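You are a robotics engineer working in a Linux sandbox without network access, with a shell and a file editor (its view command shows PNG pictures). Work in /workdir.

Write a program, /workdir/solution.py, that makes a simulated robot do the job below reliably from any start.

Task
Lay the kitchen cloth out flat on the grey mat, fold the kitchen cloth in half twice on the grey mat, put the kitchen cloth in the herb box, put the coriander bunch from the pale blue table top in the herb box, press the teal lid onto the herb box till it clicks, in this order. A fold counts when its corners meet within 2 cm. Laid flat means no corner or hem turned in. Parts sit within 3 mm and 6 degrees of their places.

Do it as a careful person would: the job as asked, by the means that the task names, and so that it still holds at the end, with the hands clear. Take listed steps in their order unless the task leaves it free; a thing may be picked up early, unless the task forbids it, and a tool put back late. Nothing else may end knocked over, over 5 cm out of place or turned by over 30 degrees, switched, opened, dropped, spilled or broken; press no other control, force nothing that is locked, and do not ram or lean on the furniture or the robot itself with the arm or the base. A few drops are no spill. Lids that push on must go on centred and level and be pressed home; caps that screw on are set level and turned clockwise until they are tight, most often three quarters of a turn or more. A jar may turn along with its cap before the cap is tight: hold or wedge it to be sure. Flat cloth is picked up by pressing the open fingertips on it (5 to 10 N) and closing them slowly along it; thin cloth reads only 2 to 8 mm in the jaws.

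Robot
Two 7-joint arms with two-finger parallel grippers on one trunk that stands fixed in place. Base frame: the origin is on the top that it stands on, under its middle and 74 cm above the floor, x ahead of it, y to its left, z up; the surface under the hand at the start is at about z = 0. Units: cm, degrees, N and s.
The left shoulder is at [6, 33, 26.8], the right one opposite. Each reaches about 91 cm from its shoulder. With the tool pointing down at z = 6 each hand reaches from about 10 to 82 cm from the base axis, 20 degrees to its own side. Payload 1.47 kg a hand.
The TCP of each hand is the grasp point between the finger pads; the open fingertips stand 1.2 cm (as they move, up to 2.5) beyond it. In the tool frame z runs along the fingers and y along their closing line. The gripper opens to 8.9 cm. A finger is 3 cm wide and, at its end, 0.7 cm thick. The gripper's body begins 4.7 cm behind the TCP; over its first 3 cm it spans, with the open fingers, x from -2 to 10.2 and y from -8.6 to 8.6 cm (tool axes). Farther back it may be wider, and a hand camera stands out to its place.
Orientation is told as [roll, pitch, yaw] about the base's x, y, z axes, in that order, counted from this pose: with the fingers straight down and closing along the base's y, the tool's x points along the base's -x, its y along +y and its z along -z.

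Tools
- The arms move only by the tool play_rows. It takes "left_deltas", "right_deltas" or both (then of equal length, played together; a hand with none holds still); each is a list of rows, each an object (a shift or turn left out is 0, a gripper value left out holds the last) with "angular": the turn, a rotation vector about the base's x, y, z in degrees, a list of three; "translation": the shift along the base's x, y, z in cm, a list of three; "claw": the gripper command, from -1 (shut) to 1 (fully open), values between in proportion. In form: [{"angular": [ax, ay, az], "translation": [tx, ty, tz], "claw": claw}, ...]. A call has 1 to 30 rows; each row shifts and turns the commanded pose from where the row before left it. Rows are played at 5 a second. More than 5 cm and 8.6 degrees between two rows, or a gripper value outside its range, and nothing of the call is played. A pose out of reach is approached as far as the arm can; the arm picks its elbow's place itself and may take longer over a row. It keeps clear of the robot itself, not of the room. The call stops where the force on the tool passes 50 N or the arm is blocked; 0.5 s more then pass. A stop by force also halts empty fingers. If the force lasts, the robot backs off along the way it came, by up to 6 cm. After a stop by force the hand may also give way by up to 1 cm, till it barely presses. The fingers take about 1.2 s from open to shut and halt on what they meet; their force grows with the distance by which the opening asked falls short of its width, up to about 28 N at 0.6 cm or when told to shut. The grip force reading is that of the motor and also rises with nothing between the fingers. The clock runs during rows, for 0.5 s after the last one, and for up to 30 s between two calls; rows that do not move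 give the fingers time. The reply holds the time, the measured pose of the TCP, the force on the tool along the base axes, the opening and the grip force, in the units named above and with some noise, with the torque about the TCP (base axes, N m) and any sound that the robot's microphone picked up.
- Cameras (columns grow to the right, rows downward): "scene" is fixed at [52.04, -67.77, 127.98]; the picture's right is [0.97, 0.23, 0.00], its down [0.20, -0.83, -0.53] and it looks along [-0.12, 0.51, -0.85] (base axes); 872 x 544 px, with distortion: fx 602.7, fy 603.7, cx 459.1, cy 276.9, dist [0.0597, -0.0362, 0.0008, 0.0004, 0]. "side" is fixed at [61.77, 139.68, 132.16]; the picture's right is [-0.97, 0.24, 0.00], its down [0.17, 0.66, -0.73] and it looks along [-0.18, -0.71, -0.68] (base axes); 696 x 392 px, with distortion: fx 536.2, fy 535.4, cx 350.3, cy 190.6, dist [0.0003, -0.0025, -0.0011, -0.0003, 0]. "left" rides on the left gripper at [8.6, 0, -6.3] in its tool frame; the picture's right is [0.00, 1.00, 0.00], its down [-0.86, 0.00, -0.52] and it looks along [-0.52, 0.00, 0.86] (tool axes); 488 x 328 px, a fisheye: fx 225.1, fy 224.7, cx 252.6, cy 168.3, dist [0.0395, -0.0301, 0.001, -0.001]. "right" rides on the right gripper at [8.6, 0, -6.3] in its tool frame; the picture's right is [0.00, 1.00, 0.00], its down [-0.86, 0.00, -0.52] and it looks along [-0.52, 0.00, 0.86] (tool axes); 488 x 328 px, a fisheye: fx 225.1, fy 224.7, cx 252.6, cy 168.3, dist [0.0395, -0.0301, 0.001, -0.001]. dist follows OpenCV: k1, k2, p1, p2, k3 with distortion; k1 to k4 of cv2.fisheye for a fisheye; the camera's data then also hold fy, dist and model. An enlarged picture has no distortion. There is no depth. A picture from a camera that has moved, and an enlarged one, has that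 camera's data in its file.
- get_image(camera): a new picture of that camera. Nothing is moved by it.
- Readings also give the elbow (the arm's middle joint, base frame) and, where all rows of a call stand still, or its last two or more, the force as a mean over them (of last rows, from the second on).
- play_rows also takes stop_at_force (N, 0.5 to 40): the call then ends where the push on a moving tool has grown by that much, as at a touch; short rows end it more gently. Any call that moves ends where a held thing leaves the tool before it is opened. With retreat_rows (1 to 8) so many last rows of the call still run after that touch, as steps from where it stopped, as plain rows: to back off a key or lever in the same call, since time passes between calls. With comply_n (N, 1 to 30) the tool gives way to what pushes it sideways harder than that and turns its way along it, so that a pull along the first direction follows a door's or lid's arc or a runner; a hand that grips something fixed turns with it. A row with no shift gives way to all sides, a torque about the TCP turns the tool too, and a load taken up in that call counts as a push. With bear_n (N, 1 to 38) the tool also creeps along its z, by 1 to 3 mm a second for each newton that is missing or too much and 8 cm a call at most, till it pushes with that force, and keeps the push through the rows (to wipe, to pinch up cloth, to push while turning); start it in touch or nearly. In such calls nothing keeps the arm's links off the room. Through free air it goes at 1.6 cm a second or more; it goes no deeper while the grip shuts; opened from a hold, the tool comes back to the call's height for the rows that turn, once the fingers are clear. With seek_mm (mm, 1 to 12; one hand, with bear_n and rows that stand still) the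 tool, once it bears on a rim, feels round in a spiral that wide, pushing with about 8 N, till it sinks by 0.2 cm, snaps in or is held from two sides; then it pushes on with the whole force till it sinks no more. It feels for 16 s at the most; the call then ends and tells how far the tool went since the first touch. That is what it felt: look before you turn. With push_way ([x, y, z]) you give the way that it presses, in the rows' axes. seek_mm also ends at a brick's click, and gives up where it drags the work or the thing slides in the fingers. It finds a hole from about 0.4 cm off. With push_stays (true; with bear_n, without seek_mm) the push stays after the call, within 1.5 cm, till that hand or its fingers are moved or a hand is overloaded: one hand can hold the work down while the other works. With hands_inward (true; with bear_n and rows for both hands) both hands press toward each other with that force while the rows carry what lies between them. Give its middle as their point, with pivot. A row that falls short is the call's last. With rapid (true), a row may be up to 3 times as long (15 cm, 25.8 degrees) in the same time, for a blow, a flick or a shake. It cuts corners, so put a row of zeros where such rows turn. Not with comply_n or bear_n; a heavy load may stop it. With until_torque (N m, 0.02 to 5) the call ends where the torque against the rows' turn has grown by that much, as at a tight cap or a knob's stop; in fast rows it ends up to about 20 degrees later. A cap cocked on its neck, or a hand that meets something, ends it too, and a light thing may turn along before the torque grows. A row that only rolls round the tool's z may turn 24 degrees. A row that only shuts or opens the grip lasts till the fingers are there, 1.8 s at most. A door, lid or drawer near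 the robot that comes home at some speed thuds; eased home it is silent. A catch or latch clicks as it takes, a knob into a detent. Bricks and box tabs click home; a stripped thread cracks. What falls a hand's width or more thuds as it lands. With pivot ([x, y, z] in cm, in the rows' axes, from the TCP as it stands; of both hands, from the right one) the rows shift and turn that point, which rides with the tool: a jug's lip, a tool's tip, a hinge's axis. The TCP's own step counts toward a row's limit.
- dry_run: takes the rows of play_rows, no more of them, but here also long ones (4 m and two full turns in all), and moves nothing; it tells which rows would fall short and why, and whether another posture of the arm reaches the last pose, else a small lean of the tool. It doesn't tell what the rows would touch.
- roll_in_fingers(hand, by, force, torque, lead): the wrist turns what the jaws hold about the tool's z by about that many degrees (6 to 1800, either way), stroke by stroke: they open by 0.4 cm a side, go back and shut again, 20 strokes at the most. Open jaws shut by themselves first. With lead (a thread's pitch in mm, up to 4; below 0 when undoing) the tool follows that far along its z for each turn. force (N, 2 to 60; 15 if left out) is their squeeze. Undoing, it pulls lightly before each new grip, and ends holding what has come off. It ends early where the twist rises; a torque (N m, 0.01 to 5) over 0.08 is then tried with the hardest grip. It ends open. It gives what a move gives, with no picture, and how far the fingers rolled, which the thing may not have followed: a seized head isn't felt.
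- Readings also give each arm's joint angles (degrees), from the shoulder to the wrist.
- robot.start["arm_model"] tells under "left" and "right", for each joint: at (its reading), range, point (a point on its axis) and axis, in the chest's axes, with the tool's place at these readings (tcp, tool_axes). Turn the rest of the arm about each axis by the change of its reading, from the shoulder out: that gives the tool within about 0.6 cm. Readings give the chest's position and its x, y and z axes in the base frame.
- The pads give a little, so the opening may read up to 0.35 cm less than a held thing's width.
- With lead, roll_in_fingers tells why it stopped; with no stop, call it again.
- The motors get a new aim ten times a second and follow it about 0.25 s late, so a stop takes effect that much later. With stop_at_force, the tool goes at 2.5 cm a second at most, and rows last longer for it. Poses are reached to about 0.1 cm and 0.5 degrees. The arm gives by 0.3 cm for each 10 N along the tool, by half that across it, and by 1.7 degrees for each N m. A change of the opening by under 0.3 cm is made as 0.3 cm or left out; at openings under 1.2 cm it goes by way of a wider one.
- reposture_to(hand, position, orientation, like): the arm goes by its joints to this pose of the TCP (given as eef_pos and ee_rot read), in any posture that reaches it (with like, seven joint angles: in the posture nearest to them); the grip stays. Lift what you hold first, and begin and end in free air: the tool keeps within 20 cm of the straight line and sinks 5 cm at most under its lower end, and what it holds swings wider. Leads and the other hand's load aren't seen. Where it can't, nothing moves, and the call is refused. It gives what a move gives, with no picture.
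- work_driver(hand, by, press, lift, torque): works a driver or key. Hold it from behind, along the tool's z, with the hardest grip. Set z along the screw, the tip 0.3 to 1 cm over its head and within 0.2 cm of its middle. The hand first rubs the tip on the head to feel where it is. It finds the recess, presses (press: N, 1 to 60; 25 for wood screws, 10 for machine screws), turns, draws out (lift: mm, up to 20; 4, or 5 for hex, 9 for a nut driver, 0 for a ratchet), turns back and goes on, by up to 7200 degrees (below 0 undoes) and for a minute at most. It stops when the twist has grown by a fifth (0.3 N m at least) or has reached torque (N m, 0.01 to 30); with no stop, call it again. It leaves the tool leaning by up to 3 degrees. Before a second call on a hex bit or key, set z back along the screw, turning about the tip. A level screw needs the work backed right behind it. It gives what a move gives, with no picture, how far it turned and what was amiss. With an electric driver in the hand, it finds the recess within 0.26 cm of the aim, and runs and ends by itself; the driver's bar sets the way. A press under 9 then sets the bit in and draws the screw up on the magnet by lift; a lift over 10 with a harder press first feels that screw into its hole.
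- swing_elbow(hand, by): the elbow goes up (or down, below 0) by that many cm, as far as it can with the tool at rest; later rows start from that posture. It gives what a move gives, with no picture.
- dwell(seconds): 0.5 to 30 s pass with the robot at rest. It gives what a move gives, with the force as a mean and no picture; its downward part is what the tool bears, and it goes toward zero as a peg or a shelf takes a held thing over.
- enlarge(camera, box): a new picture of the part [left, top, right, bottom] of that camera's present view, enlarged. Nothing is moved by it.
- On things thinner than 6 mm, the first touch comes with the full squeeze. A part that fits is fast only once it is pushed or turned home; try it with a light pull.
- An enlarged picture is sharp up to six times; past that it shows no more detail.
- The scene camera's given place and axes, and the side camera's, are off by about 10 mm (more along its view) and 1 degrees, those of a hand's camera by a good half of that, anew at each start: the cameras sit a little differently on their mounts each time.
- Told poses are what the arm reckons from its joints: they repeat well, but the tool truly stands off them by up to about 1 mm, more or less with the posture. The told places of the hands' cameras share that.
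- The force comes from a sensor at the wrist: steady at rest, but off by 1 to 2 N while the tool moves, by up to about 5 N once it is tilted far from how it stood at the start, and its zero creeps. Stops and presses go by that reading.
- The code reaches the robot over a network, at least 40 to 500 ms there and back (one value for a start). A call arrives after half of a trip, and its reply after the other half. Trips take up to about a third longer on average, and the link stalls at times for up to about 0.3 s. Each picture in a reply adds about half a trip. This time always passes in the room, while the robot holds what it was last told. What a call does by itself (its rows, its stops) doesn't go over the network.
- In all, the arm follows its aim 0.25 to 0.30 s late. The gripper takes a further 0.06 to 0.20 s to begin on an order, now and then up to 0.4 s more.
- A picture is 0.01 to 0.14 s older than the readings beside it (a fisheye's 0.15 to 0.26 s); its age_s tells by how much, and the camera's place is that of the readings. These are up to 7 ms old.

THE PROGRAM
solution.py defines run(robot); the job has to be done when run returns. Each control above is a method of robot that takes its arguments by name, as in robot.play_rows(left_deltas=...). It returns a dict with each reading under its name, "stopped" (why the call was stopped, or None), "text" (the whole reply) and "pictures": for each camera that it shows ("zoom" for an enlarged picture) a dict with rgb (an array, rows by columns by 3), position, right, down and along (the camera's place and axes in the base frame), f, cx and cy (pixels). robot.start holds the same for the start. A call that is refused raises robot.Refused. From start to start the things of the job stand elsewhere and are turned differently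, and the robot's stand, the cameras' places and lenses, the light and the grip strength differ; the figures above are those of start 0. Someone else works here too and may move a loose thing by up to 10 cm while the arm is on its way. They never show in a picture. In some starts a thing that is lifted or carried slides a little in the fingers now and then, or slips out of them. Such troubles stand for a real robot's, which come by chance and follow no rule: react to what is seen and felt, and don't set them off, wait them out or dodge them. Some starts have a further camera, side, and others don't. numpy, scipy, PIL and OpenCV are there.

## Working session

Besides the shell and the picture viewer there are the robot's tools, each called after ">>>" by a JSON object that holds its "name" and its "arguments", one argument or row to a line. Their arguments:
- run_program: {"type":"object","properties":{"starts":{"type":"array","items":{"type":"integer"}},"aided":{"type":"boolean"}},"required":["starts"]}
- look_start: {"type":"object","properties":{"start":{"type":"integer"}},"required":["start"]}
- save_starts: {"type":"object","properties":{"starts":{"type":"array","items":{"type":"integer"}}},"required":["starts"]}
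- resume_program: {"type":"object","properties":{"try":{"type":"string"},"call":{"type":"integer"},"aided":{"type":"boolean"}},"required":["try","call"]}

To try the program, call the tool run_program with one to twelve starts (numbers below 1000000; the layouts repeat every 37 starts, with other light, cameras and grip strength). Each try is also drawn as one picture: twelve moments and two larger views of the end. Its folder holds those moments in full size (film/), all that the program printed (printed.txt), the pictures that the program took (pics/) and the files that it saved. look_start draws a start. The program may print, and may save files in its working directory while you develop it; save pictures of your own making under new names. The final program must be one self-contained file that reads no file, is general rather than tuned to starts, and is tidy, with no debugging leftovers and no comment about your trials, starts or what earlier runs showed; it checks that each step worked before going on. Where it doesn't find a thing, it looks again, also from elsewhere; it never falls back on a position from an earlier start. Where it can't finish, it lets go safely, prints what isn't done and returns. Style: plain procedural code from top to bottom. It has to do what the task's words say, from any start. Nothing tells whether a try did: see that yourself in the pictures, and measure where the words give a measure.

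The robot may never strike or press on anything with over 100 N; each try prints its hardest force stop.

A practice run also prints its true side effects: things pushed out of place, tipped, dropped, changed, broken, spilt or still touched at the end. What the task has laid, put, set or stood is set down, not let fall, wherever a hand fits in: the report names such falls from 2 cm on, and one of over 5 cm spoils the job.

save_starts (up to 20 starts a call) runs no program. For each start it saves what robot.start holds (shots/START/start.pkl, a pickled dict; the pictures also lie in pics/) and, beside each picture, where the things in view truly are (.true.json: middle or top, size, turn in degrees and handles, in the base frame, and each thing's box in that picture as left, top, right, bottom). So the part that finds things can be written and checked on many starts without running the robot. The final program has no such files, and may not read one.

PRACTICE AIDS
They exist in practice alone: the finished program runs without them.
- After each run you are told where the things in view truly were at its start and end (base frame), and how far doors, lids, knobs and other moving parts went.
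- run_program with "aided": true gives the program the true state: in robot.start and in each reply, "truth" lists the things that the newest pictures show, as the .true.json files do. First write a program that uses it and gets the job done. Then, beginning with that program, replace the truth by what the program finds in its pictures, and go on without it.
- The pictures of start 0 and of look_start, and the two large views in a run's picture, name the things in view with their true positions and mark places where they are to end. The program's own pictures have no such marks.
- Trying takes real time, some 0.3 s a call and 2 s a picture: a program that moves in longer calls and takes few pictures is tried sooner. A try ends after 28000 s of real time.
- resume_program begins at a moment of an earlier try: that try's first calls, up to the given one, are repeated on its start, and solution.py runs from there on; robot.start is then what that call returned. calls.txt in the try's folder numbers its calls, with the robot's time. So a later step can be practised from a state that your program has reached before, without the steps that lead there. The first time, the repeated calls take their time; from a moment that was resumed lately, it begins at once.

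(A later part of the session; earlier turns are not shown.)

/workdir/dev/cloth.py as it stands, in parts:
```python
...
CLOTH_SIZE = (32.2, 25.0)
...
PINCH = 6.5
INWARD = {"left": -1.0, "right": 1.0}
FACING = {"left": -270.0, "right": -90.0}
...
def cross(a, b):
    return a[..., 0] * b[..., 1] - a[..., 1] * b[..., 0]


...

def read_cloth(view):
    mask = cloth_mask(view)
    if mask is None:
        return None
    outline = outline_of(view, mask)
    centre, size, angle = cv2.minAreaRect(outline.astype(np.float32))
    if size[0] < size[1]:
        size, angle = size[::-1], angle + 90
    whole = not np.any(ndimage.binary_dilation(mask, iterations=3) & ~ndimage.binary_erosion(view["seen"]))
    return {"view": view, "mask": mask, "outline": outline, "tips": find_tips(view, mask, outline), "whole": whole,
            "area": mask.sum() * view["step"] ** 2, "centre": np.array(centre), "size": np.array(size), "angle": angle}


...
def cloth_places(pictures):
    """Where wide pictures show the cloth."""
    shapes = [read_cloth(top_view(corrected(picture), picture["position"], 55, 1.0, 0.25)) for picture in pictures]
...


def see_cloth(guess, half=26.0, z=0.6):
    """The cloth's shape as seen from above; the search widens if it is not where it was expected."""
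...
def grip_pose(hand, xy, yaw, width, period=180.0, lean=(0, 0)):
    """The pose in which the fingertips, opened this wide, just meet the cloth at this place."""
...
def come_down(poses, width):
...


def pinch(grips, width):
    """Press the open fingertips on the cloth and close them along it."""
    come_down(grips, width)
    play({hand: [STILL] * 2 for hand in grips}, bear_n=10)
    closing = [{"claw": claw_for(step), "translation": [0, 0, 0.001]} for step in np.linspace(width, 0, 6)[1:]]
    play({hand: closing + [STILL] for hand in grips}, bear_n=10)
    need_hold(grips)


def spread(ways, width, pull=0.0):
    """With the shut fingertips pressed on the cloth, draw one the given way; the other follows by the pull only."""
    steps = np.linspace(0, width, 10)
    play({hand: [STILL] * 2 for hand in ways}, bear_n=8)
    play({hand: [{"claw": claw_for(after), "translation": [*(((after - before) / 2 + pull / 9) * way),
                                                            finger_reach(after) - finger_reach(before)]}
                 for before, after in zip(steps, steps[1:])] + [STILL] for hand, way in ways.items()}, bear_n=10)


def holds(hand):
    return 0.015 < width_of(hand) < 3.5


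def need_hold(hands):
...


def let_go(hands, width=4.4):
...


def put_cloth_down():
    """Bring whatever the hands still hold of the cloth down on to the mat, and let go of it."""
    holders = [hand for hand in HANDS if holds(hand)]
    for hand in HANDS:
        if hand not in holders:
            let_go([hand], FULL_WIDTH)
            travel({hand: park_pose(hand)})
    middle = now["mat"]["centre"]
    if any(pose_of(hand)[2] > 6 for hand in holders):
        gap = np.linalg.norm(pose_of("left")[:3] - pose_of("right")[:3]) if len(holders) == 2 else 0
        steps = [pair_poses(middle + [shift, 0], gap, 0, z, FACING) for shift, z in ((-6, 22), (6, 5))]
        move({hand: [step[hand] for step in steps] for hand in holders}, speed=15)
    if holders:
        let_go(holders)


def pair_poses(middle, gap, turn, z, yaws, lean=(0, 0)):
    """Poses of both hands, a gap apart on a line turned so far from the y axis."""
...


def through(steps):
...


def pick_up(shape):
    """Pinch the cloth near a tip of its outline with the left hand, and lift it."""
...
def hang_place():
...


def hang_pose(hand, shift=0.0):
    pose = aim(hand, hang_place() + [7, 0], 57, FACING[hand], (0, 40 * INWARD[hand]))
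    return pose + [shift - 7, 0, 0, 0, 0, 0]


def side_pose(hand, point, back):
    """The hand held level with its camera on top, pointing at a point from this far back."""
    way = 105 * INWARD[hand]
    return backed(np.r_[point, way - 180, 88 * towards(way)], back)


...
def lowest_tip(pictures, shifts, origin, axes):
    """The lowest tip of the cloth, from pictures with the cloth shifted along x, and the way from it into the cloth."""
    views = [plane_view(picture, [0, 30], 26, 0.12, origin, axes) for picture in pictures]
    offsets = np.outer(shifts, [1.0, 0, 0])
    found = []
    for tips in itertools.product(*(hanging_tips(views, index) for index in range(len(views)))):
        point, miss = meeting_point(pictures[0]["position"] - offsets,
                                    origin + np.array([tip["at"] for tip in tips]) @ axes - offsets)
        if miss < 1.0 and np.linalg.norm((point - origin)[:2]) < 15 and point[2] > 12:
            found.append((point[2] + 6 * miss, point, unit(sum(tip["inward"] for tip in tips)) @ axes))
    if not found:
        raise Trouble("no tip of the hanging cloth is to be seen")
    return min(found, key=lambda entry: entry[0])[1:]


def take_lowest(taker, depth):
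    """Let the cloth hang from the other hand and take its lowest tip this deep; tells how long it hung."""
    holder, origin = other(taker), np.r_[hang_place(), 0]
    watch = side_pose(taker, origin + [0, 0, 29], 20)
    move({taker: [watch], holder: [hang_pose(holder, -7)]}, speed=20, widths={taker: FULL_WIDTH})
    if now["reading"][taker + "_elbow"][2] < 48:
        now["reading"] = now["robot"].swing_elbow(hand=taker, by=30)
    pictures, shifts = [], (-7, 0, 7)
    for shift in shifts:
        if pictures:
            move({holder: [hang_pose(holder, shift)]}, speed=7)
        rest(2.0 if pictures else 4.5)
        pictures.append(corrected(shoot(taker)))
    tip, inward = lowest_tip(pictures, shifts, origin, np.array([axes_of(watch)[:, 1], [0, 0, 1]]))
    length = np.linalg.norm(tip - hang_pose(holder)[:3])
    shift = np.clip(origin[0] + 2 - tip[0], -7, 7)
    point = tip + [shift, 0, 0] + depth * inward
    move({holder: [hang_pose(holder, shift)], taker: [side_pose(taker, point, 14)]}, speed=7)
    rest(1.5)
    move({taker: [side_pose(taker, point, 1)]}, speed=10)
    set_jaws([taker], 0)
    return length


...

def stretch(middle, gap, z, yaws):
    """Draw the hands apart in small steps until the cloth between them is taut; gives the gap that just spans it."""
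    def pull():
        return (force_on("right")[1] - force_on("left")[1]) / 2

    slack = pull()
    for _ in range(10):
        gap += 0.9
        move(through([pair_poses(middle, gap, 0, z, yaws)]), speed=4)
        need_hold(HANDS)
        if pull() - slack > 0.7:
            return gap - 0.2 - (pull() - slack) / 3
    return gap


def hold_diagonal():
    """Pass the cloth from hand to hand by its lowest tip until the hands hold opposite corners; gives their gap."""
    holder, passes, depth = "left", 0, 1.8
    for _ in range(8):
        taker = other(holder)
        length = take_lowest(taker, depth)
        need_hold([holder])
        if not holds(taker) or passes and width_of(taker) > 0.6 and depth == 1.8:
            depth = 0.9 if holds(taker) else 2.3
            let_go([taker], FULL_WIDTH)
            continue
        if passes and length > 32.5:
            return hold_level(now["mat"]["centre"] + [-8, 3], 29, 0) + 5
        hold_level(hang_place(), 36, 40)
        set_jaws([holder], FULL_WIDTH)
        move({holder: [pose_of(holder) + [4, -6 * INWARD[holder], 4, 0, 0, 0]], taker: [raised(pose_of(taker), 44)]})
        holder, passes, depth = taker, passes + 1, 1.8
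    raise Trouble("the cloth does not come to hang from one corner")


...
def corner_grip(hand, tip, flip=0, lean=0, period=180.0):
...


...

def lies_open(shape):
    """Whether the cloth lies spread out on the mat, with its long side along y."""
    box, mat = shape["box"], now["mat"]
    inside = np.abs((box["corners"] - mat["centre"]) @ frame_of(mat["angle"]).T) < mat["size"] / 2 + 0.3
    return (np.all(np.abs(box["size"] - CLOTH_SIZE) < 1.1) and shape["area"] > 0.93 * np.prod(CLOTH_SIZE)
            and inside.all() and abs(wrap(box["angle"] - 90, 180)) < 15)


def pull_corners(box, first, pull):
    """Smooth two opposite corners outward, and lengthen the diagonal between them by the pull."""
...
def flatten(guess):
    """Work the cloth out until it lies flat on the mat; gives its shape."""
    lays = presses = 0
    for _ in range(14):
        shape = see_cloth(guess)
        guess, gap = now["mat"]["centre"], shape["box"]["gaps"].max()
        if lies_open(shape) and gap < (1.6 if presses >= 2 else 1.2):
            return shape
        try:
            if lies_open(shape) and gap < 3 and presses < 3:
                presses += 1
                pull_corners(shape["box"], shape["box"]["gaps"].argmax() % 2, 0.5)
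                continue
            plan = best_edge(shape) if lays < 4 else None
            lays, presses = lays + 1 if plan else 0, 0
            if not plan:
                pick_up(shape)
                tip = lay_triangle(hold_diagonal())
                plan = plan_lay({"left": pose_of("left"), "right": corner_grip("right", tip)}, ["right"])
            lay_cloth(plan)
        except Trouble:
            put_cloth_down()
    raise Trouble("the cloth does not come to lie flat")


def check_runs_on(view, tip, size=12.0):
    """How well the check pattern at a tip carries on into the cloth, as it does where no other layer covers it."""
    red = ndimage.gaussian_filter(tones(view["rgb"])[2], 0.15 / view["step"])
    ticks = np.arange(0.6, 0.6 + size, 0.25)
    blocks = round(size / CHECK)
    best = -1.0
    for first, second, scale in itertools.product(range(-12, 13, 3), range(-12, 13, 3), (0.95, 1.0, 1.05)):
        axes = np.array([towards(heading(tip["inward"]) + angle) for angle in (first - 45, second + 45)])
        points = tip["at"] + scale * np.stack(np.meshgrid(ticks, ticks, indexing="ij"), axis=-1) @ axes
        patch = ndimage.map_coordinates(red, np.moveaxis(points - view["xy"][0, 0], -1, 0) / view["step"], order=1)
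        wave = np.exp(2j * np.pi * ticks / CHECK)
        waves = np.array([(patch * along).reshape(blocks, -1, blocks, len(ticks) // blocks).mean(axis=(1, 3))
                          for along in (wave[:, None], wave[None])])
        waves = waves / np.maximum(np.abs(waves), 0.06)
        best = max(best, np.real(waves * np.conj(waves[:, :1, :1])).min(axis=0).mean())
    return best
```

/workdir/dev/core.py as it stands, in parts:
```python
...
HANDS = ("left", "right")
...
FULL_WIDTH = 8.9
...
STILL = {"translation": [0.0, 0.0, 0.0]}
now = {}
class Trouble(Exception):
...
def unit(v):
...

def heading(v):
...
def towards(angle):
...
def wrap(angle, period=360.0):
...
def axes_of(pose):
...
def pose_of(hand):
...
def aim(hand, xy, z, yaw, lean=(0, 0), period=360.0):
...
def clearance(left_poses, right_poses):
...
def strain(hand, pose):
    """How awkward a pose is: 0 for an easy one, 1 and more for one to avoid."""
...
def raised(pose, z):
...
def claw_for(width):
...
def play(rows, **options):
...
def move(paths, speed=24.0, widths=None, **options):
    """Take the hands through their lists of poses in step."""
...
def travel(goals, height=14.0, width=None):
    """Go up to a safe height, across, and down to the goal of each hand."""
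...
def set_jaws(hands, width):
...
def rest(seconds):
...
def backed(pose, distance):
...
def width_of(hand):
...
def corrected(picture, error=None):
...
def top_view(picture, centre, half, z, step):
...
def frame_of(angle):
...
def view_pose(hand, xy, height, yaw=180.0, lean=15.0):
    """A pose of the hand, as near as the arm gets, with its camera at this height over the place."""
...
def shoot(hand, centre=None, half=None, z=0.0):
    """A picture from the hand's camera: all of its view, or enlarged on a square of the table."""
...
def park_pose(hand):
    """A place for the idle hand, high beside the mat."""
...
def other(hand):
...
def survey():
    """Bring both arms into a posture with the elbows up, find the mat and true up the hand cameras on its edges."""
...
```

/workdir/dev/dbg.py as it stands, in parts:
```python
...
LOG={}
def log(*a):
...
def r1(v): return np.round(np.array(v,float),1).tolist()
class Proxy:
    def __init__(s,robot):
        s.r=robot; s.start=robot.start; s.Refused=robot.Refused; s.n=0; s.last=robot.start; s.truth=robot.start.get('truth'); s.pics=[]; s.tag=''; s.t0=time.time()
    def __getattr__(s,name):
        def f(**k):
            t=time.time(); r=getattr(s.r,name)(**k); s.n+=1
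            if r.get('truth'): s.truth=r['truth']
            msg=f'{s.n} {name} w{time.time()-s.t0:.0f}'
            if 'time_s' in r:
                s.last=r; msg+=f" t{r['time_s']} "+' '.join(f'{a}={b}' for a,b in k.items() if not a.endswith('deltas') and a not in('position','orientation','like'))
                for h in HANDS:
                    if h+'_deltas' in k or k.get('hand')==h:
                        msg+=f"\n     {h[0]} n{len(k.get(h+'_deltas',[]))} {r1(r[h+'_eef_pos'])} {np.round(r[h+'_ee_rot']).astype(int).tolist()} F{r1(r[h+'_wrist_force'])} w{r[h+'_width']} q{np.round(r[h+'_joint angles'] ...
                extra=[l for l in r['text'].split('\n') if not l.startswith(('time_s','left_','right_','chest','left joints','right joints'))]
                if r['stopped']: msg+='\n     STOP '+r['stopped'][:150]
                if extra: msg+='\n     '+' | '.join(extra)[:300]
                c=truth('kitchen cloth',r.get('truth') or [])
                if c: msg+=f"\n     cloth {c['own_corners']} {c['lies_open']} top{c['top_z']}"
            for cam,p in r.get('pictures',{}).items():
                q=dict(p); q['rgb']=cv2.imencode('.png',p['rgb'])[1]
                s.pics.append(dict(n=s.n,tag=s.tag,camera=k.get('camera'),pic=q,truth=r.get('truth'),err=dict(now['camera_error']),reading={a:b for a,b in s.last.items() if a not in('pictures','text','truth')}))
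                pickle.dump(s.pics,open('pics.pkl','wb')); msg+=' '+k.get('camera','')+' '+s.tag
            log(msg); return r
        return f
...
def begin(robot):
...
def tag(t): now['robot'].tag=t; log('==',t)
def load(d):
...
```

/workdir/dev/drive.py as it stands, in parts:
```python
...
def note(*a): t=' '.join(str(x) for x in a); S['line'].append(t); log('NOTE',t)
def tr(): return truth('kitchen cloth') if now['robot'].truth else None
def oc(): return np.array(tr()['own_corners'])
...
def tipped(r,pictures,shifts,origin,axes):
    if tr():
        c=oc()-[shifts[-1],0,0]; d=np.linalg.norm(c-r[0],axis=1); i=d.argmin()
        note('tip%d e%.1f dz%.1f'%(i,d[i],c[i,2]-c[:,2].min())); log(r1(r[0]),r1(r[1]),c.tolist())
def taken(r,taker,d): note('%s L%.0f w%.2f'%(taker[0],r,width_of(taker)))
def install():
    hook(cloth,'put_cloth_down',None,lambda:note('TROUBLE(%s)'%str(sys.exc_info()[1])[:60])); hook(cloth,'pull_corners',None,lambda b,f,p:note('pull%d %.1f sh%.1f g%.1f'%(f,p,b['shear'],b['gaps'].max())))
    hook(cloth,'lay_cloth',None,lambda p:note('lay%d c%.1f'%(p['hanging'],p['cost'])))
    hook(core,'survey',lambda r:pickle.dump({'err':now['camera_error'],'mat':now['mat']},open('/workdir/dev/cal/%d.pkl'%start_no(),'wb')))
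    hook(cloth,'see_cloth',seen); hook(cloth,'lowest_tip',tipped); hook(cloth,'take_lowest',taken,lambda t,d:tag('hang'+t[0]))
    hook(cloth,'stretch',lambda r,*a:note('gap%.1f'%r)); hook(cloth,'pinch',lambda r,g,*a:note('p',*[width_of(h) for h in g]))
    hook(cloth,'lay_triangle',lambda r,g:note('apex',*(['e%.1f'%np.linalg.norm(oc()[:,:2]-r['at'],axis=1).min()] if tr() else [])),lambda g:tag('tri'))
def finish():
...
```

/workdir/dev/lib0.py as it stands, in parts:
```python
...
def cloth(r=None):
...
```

View /tmp/m.png

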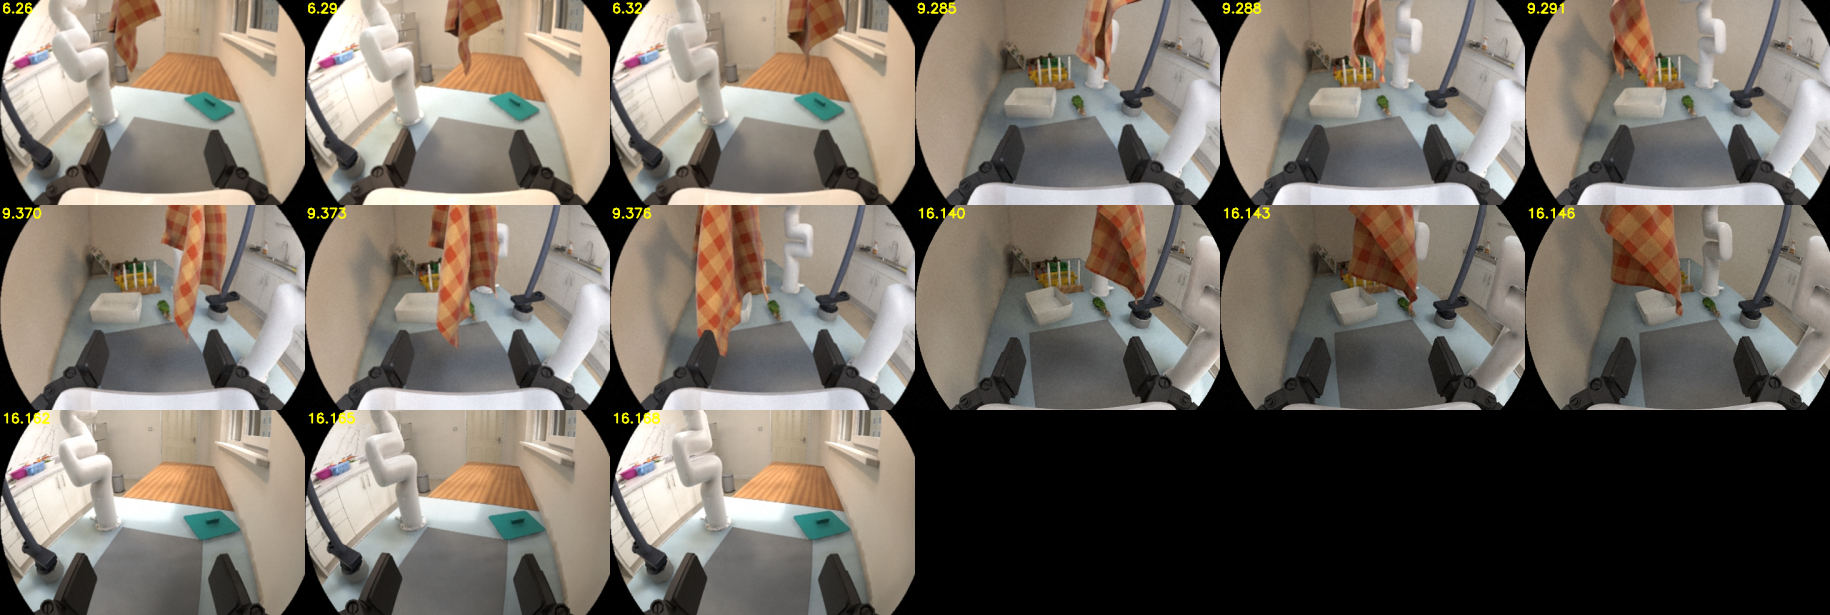

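```bash
cd /workdir; cp dev/cloth.py dev/cloth_v2.py; python3 - <<'E'
s=open('dev/cloth.py').read()
def cut(s,a,b,new):
    i=s.index(a); j=s.index(b,i) if b else len(s)
    return s[:i]+new+s[j:]
chk=s[s.index('def check_runs_on'):]; s=s[:s.index('def check_runs_on')].rstrip()+'\n'
s=s.replace('def read_cloth(view):',chk.rstrip()+'\n\n\ndef read_cloth(view):')
s=cut(s,'def pinch(grips','def spread(','''def pinch(grips, width, ways=None):
    """Press the open fingertips on the cloth and close them along it; given a way, the finger on that side stays put."""
    come_down(grips, width)
    play({hand: [STILL] * 2 for hand in grips}, bear_n=10)
    steps = np.linspace(width, 0, 7)[1:]
    play({hand: [{"claw": claw_for(step), "translation": [*(ways[hand] * width / 12 if ways else (0, 0)), 0.001]}
                 for step in steps] + [STILL] for hand in grips}, bear_n=10)
    need_hold(grips)


''')
s=cut(s,'def hang_pose(','def side_pose(','''def hang_pose(hand, shift=0.0, z=57.0):
    pose = aim(hand, hang_place() + [7, 0], 57, FACING[hand], (0, 40 * INWARD[hand]))
    return pose + [shift - 7, 0, z - 57, 0, 0, 0]


''')
s=s.replace('''and point[2] > 12:
            found.append((point[2] + 6 * miss, point, unit(sum(tip["inward"] for tip in tips)) @ axes))
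    if not found:
        raise Trouble("no tip of the hanging cloth is to be seen")
    return min(found, key=lambda entry: entry[0])[1:]
''','''and point[2] > 5:
            found.append((point[2] + 6 * miss, point, unit(sum(tip["inward"] for tip in tips)) @ axes))
    return min(found, key=lambda entry: entry[0])[1:] if found else None
''')
s=cut(s,'def take_lowest(','def stretch(','''def watch_pose(hand):
    return side_pose(hand, np.r_[hang_place(), 29], 20)


def find_lowest(taker, height):
    """Show the hanging cloth to the other hand's camera, lower each time, till its lowest tip is found."""
    holder, watch = other(taker), watch_pose(taker)
    move({taker: [watch], holder: [hang_pose(holder, -7, height)]}, speed=20, widths={taker: FULL_WIDTH})
    if now["reading"][taker + "_elbow"][2] < 48:
        now["reading"] = now["robot"].swing_elbow(hand=taker, by=30)
    for drop, shifts in ((0, (-7, 0, 7)), (5, (7, 0, -7)), (13, (-7, 0, 7))):
        pictures = []
        for shift in shifts:
            if pictures or drop:
                move({holder: [hang_pose(holder, shift, height - drop)]}, speed=7)
            rest(2.0 if pictures else 3.5)
            pictures.append(corrected(shoot(taker)))
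        found = lowest_tip(pictures, shifts, np.r_[hang_place(), 0], np.array([axes_of(watch)[:, 1], [0, 0, 1]]))
        if found:
            return found[0] - hang_pose(holder, 0, height - drop)[:3], found[1]
    raise Trouble("no tip of the hanging cloth is to be seen")


def take_lowest(taker, depth, height):
    """Let the cloth hang from the other hand and take its lowest tip this deep; tells how long it hung."""
    holder = other(taker)
    drop, inward = find_lowest(taker, height)
    top = hang_pose(holder, np.clip(2 - drop[0], -7, 7), min(57, 23 - drop[2]))
    point = top[:3] + drop + depth * inward
    move({holder: [top], taker: [side_pose(taker, point, 14)]}, speed=7)
    rest(1.5)
    move({taker: [side_pose(taker, point, 1)]}, speed=10)
    set_jaws([taker], 0)
    return np.linalg.norm(drop)


def hand_gap():
    return np.linalg.norm(pose_of("left")[:3] - pose_of("right")[:3])


def swing_round(stations, gap):
    """Take both hands through pairs of poses while they keep this gap, so that the cloth between them stays slack."""
    steps, before = [], {hand: pose_of(hand) for hand in HANDS}
    for after in stations:
        for share in np.linspace(0, 1, 7)[1:]:
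            step = {hand: before[hand] + share * (after[hand] - before[hand]) for hand in HANDS}
            line = step["left"][:3] - step["right"][:3]
            for hand in HANDS:
                step[hand][:3] -= INWARD[hand] * (gap * unit(line) - line) / 2
            steps.append(step)
        before = after
    move(through(steps), speed=15)


def hand_over(taker):
    """Swing the hand that took the lowest tip up over the other one, which then lets go."""
    holder, gap = other(taker), max(hand_gap() - 3, 17)
    level = {hand: aim(hand, hang_place() - [0, INWARD[hand] * gap / 2], 38, FACING[hand], (0, 40 * INWARD[hand]))
             for hand in HANDS}
    top = hang_pose(taker, -4)
    below = side_pose(holder, top[:3] + gap * np.array([0.1, -0.35 * INWARD[holder], -0.93]), 0)
    swing_round([level, {taker: top, holder: below}], gap)
    set_jaws([holder], FULL_WIDTH)
    move({holder: [backed(pose_of(holder), 10)]})


''')
s=cut(s,'def hold_diagonal(','def lies_open(','''def hold_diagonal(holder, passes):
    """Pass the cloth from hand to hand by its lowest tip until the hands hold opposite corners."""
    depth = 1.8
    for _ in range(7):
        taker = other(holder)
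        length = take_lowest(taker, depth, 55 if passes else 49)
        need_hold([holder])
        if not holds(taker) or passes and width_of(taker) > 0.6 and depth == 1.8:
            depth = 0.9 if holds(taker) else 2.3
            let_go([taker], FULL_WIDTH)
        elif passes and length > 32.5:
            return
        else:
            hand_over(taker)
            holder, passes, depth = taker, passes + 1, 1.8
    raise Trouble("the cloth does not come to hang from one corner")


def lay_triangle(free):
    """Trail the cloth, held by its diagonal, on to the mat; one hand lets go and finds the tip of the upper half."""
    middle, gap = now["mat"]["centre"] + [0, 2], hand_gap()
    swing_round([pair_poses(middle - [8, 0], gap - 3, 0, 29, FACING)], gap - 3)
    slope = ((-15, 27), (-9, 22), (2, 10), (8, 5.5), (13, 5))
    move(through([pair_poses(middle + [x, 0], gap + 3.3, 0, z, FACING) for x, z in slope]), speed=15)
    let_go([free])
    travel({free: view_pose(free, middle - [0, 9 * INWARD[free]], 36, -180 + 60 * INWARD[free])})
    view = top_view(corrected(shoot(free, middle + [2, 0], 17)), middle + [2, 0], 19, 0.7, 0.12)
    shape = read_cloth(view)
    tips = [dict(tip, upper=check_runs_on(view, tip)) for tip in (shape["tips"] if shape else [])
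            if tip["inward"][0] > 0.5 and abs(tip["at"][1] - middle[1]) < 14 and 50 < tip["angle"] < 130]
    tips.sort(key=lambda tip: -tip["upper"])
    if tips and tips[0]["upper"] > min(0.85, tips[1]["upper"] + 0.4 if tips[1:] else 1):
        return tips[0]
    return None


def hem_grip(hand, tip, other_end, flip=0, period=180.0):
    """The pose for a pinch along the hem that runs from a corner to the other end, and the way of that hem."""
    side = np.sign(cross(tip["inward"], other_end - tip["at"]))
    hem, edge = (towards(heading(tip["inward"]) + side * angle) for angle in (45, -45))
    return grip_pose(hand, tip["at"] + 4.5 * hem + 1.6 * edge, heading(hem) - 90 + flip, PINCH, period), hem


def plan_lay(grips, hems, way):
    """How to hang the cloth from a long edge and trail it over the mat, this way along x; hands with a hem are to pinch it."""
    middle, line = now["mat"]["centre"], grips["left"][:2] - grips["right"][:2]
    centre, turn = grips["right"][:2] + line / 2, wrap(heading(line) - 90)
    middle = middle + [0, sum(INWARD[hand] * 3.5 for hand in hems)]
    gap = min(np.linalg.norm(line) - 3.2 * len(hems), CLOTH_SIZE[0] - 7.5 * len(hems)) - 0.5
    start, end = middle - [18 * way, 0], middle + [11.3 * way, 0]
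    yaws = {hand: 180 * round((grips[hand][3] - turn) / 180) if hand in hems else grips[hand][3] for hand in HANDS}
    lift = [{hand: aim(hand, centre + share * (start - centre) - INWARD[hand] * gap / 2 * towards(90 + turn * (1 - share)),
                       z, yaws[hand] + (1 - share) * (grips[hand][3] - yaws[hand]), (1 - share) * grips[hand][4:])
             for hand in HANDS} for share, z in ((0.05, 10), (0.3, 18), (0.5, 24), (0.75, 27.5), (1, 28.5))]
    paths = through([grips, *lift, pair_poses(end, gap, 0, 3, yaws)])
    cost = abs(turn) / 150 + sum(strain(hand, path[0]) + 0.5 * strain(hand, path[-1]) for hand, path in paths.items())
    jump = max(np.abs(np.diff(path, axis=0)[:, 3]).max() for path in paths.values())
    if jump > 120 or clearance(*paths.values()) < 0:
        cost = np.inf
    return {"grips": {hand: grips[hand] for hand in hems}, "hems": hems, "lift": lift, "yaws": yaws, "start": start,
            "end": end, "gap": gap, "cost": cost}


def lay_cloth(plan):
    """Pinch up, hang and trail the cloth; the fingers open along the pinched corners, which smooths them out again."""
    start, end, yaws = plan["start"], plan["end"], plan["yaws"]
    pinch(plan["grips"], PINCH, plan["hems"])
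    move(through(plan["lift"]), speed=15)
    gap = stretch(start, plan["gap"], 28.5, yaws)
    steps = [pair_poses(start + share * (end - start), gap, 0, z, yaws) for share, z in ((0.2, 24.5), (0.4, 19), (0.8, 7), (0.92, 4.6))]
    landings = {hand: grip_pose(hand, end - [0, INWARD[hand] * gap / 2], yaws[hand], 0, 360) for hand in HANDS}
    move(through(steps + [landings]), speed=15)
    spread({hand: np.array([0, -INWARD[hand]]) for hand in plan["grips"]}, PINCH + 1)
    let_go(HANDS, PINCH + 1)


def open_out(shape):
    """Get two neighbouring corners of the heap into the hands, by way of its diagonal, and lay it out from them."""
    pick_up(shape)
    holder, passes, free = "left", 0, "left"
    for _ in range(4):
        hold_diagonal(holder, passes)
        tip = lay_triangle(free)
        holder, passes, held = other(free), 1, pose_of(other(free))
        if tip and (tip["at"][1] - now["mat"]["centre"][1] - 2) * INWARD[free] < 0:
            grip, hem = hem_grip(free, tip, held[:2])
            return lay_cloth(plan_lay({holder: held, free: grip}, {free: hem}, -1))
        move({holder: [raised(held, 20), aim(holder, (held[:2] + hang_place()) / 2, 42, held[3])], free: [park_pose(free)]})
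        if tip:
            free = holder
    raise Trouble("no corner of the cloth comes to lie bare")


def best_edge(shape):
    """The best plan to lay the cloth anew, with the same face up, from the bare corners of a long edge; None if there is none."""
    best, most = None, 0.0
    for tips in itertools.permutations(shape["tips"], 2):
        line = tips[0]["at"] - tips[1]["at"]
        clean = min(0.4, *(tip["clean"] for tip in tips))
        for way in (-1, 1):
            slant = max(abs(wrap(heading(tip["inward"]) - heading(line) - way * angle)) for tip, angle in zip(tips, (135, 45)))
            if abs(np.linalg.norm(line) - CLOTH_SIZE[0] + 1) > 2.5 or slant > 25 or clean < 0.08:
                continue
            for flips in itertools.product((0, 180), repeat=2):
                found = [hem_grip(hand, tip, end["at"], flip, 360) for hand, tip, end, flip in zip(HANDS, tips, tips[::-1], flips)]
                plan = plan_lay(*(dict(zip(HANDS, column)) for column in zip(*found)), way)
                merit = clean / (1 + plan["cost"] / 2)
                if plan["cost"] < 6 and merit > most:
                    best, most = plan, merit
    return best


''')
s=s.replace('''            if not plan:
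                pick_up(shape)
                tip = lay_triangle(hold_diagonal())
                plan = plan_lay({"left": pose_of("left"), "right": corner_grip("right", tip)}, ["right"])
            lay_cloth(plan)
''','''            lay_cloth(plan) if plan else open_out(shape)
''')
s=s.replace('''gap = np.linalg.norm(pose_of("left")[:3] - pose_of("right")[:3]) if len(holders) == 2 else 0''','''gap = hand_gap() if len(holders) == 2 else 0''')
open('dev/cloth.py','w').write(s)

d=open('dev/drive.py').read()
d=d.replace('''    if tr():
        c=oc()-[shifts''','''    if r is None: note('notip')
    elif tr():
        c=oc()-[shifts''')
d=d.replace("note('tip%d e%.1f dz%.1f'%(i,d[i],c[i,2]-c[:,2].min()))","note('t%d e%.0f'%(i,d[i]))")
d=d.replace("def taken(r,taker,d): note('%s L%.0f w%.2f'","def taken(r,taker,d,h): note('%s%.0f/%.2f'")
d=d.replace("lambda t,d:tag('hang'+t[0])","lambda t,d,h:tag('hang'+t[0])")
d=d.replace("note('lay%d c%.1f'%(p['hanging'],p['cost']))","note('lay%s%+d c%.1f'%(''.join(h[0] for h in p['grips']),np.sign(p['end'][0]-p['start'][0]),p['cost']))")
d=d.replace("""note('apex',*(['e%.1f'%np.linalg.norm(oc()[:,:2]-r['at'],axis=1).min()] if tr() else []))""","""note('apex'+g[0],'none' if r is None else 'u%.2f y%.0f'%(r['upper'],r['at'][1]-now['mat']['centre'][1]-2))""")
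open('dev/drive.py','w').write(d)
b=open('dev/dbg.py').read()
b=b.replace("            t=time.time(); r=getattr","            if s.n>=LOG.get('cap',1e9): raise Cap()\n            t=time.time(); r=getattr").replace("class Proxy:","class Cap(BaseException): pass\nclass Proxy:")
open('dev/dbg.py','w').write(b)
E
cat > solution.py <<'E'
import sys; sys.path.insert(0,'/workdir/dev')
from drive import *
def st(sh): b=sh['box']; note('sh%.1f'%b['shear'],r1(b['gaps']))
def run(robot):
    robot=begin(robot); install(); LOG['cap']=165
    try:
        g=cloth_places(core.survey())[0]; m=now['mat']['centre']
        cloth.open_out(cloth.see_cloth(g)); sh=cloth.see_cloth(m); st(sh); note('@%d'%robot.n)
        for k in range(2):
            if sh['area']<700: break
            b=sh['box']; cloth.pull_corners(b,b['gaps'].argmax()%2 if k==0 else 1-last,.5); last=b['gaps'].argmax()%2; sh=cloth.see_cloth(m); st(sh)
        for k in range(2):
            p=best_edge(sh)
            if not p: note('noedge'); break
            cloth.lay_cloth(p); sh=cloth.see_cloth(m); st(sh)
    except Cap: note('CAP')
    except Exception as e: note('EXC',repr(e)[:90]); log(traceback.format_exc())
    finish()
E
cat > dev/feas.py <<'E'
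import sys; sys.path.insert(0,'/workdir/dev')
from drive import *
st=pickle.load(open('/workdir/shots/0/start.pkl','rb')); now.update(model=st['arm_model'],reading=st)
for my in(-2,8,18,28,38):
    m=np.array([36.4,my]); now['mat']={'centre':m,'angle':90,'size':np.array([39,35.])}
    out=[]
    for ang in (90,0):
        F=frame_of(ang); tips=[dict(at=m+np.array([a*16.1,b*12.5])@F,inward=unit(-np.array([a,b])@F),clean=.4) for a,b in((1,1),(-1,1),(1,-1),(-1,-1))]
        for pr in(tips[:2],tips[2:]):
            p=best_edge({'tips':pr}); out.append(p and ('%.1f'%p['cost'],np.sign(p['end'][0]-p['start'][0]),list(p['yaws'].values()),round(p['gap'],1)))
    for free in HANDS:
        k=other(free); held=pair_poses(m+[13,2],38.5,0,5,FACING)[k]; tip=dict(at=m+[-6,2-5*INWARD[free]],inward=towards(7*INWARD[free]))
        g,hem=hem_grip(free,tip,held[:2]); p=plan_lay({k:held,free:g},{free:hem},-1); out.append((free,'%.1f'%p['cost'],r1(g),list(p['yaws'].values()),round(p['gap'],1),r1(p['end']-m)))
    print(my,out)
E
python3 dev/feas.py | sed 's/np.float64//g'
```

```text
-2 [('0.0', (-1.0), [-180, -180], (16.3)), ('0.0', (1.0), [-180, -180], (16.3)), ('1.5', (1.0), [-360, -180], (16.3)), ('1.7', (1.0), [-180, 0], (16.3)), ('left', '0.2', [34.4, 2.4, 2.2, -142.0, 0.0, 0.0], [-180, (-90.0)], (22.7), [-11.3, -3.5]), ('right', '0.2', [34.4, -2.4, 2.2, -218.0, 0.0, 0.0], [(-270.0), -180], (22.7), [-11.3, 3.5])]
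8 [('0.1', (-1.0), [-180, -180], (16.3)), ('0.0', (1.0), [-180, -180], (16.3)), ('1.4', (1.0), [-180, -180], (16.3)), ('1.3', (1.0), [-180, 0], (16.3)), ('left', '0.2', [34.4, 12.4, 2.2, -142.0, 0.0, 0.0], [-180, (-90.0)], (22.7), [-11.3, -3.5]), ('right', '0.7', [34.4, 7.6, 2.2, -38.0, 0.0, 0.0], [(-270.0), 0], (22.7), [-11.3, 3.5])]
18 [('0.7', (-1.0), [-180, -180], (16.3)), ('0.0', (1.0), [-180, -180], (16.3)), None, ('2.3', (-1.0), [-360, -180], (16.3)), ('left', '0.5', [34.4, 22.4, 2.2, -142.0, 0.0, 0.0], [-180, (-90.0)], (22.7), [-11.3, -3.5]), ('right', '0.8', [34.4, 17.6, 2.2, -38.0, 0.0, 0.0], [(-270.0), 0], (22.7), [-11.3, 3.5])]
28 [('0.6', (-1.0), [-180, -180], (16.4)), ('0.0', (1.0), [-180, -180], (16.3)), ('4.2', (1.0), [-180, -180], (15.4)), ('1.6', (-1.0), [-180, -180], (16.3)), ('left', '0.4', [34.4, 32.4, 2.2, -142.0, 0.0, 0.0], [-180, (-90.0)], (22.7), [-11.3, -3.5]), ('right', '0.7', [34.4, 27.6, 2.2, -38.0, 0.0, 0.0], [(-270.0), 0], (22.7), [-11.3, 3.5])]
38 [('0.1', (-1.0), [-180, -180], (16.3)), ('1.6', (1.0), [-180, -180], (16.5)), ('2.6', (-1.0), [-180, 0], (16.6)), None, ('left', '0.5', [34.4, 42.4, 2.2, -142.0, 0.0, 0.0], [-180, (-90.0)], (22.7), [-11.3, -3.5]), ('right', '2.9', [34.2, 37.1, 3.5, -38.0, 7.1, 17.6], [(-270.0), 0], (23.2), [-11.3, 3.5])]
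```

```bash
cd /workdir; ls; ls dev; wc -l dev/*.py; cat solution.py
```

```text
dev
pics
runs
shots
solution.py
start0
__pycache__
air0.py
cal
cloth.py
cloth_v2.py
core.py
dbg.py
drive.py
exp.py
feas.py
folds.py
kin.py
last.py
lib0.py
ls.py
mats.pkl
mont.py
old_cloth.py
old_core.py
shapes.py
show.py
study.py
tipsdbg.py
tri.py
tri2.py
x0.py
x1.py
zoomc.py
    35 dev/air0.py
   523 dev/cloth.py
   486 dev/cloth_v2.py
   436 dev/core.py
    72 dev/dbg.py
    54 dev/drive.py
    64 dev/exp.py
    14 dev/feas.py
    17 dev/folds.py
    34 dev/kin.py
     4 dev/last.py
    74 dev/lib0.py
     7 dev/ls.py
    10 dev/mont.py
   295 dev/old_cloth.py
   422 dev/old_core.py
    13 dev/shapes.py
    22 dev/show.py
    53 dev/study.py
    27 dev/tipsdbg.py
    17 dev/tri.py
    10 dev/tri2.py
    44 dev/x0.py
    28 dev/x1.py
    13 dev/zoomc.py
  2774 total
import sys; sys.path.insert(0,'/workdir/dev')
from drive import *
def st(sh): b=sh['box']; note('sh%.1f'%b['shear'],r1(b['gaps']))
def run(robot):
    robot=begin(robot); install(); LOG['cap']=165
    try:
        g=cloth_places(core.survey())[0]; m=now['mat']['centre']
        cloth.open_out(cloth.see_cloth(g)); sh=cloth.see_cloth(m); st(sh); note('@%d'%robot.n)
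        for k in range(2):
            if sh['area']<700: break
            b=sh['box']; cloth.pull_corners(b,b['gaps'].argmax()%2 if k==0 else 1-last,.5); last=b['gaps'].argmax()%2; sh=cloth.see_cloth(m); st(sh)
        for k in range(2):
            p=best_edge(sh)
            if not p: note('noedge'); break
            cloth.lay_cloth(p); sh=cloth.see_cloth(m); st(sh)
    except Cap: note('CAP')
    except Exception as e: note('EXC',repr(e)[:90]); log(traceback.format_exc())
    finish()
```

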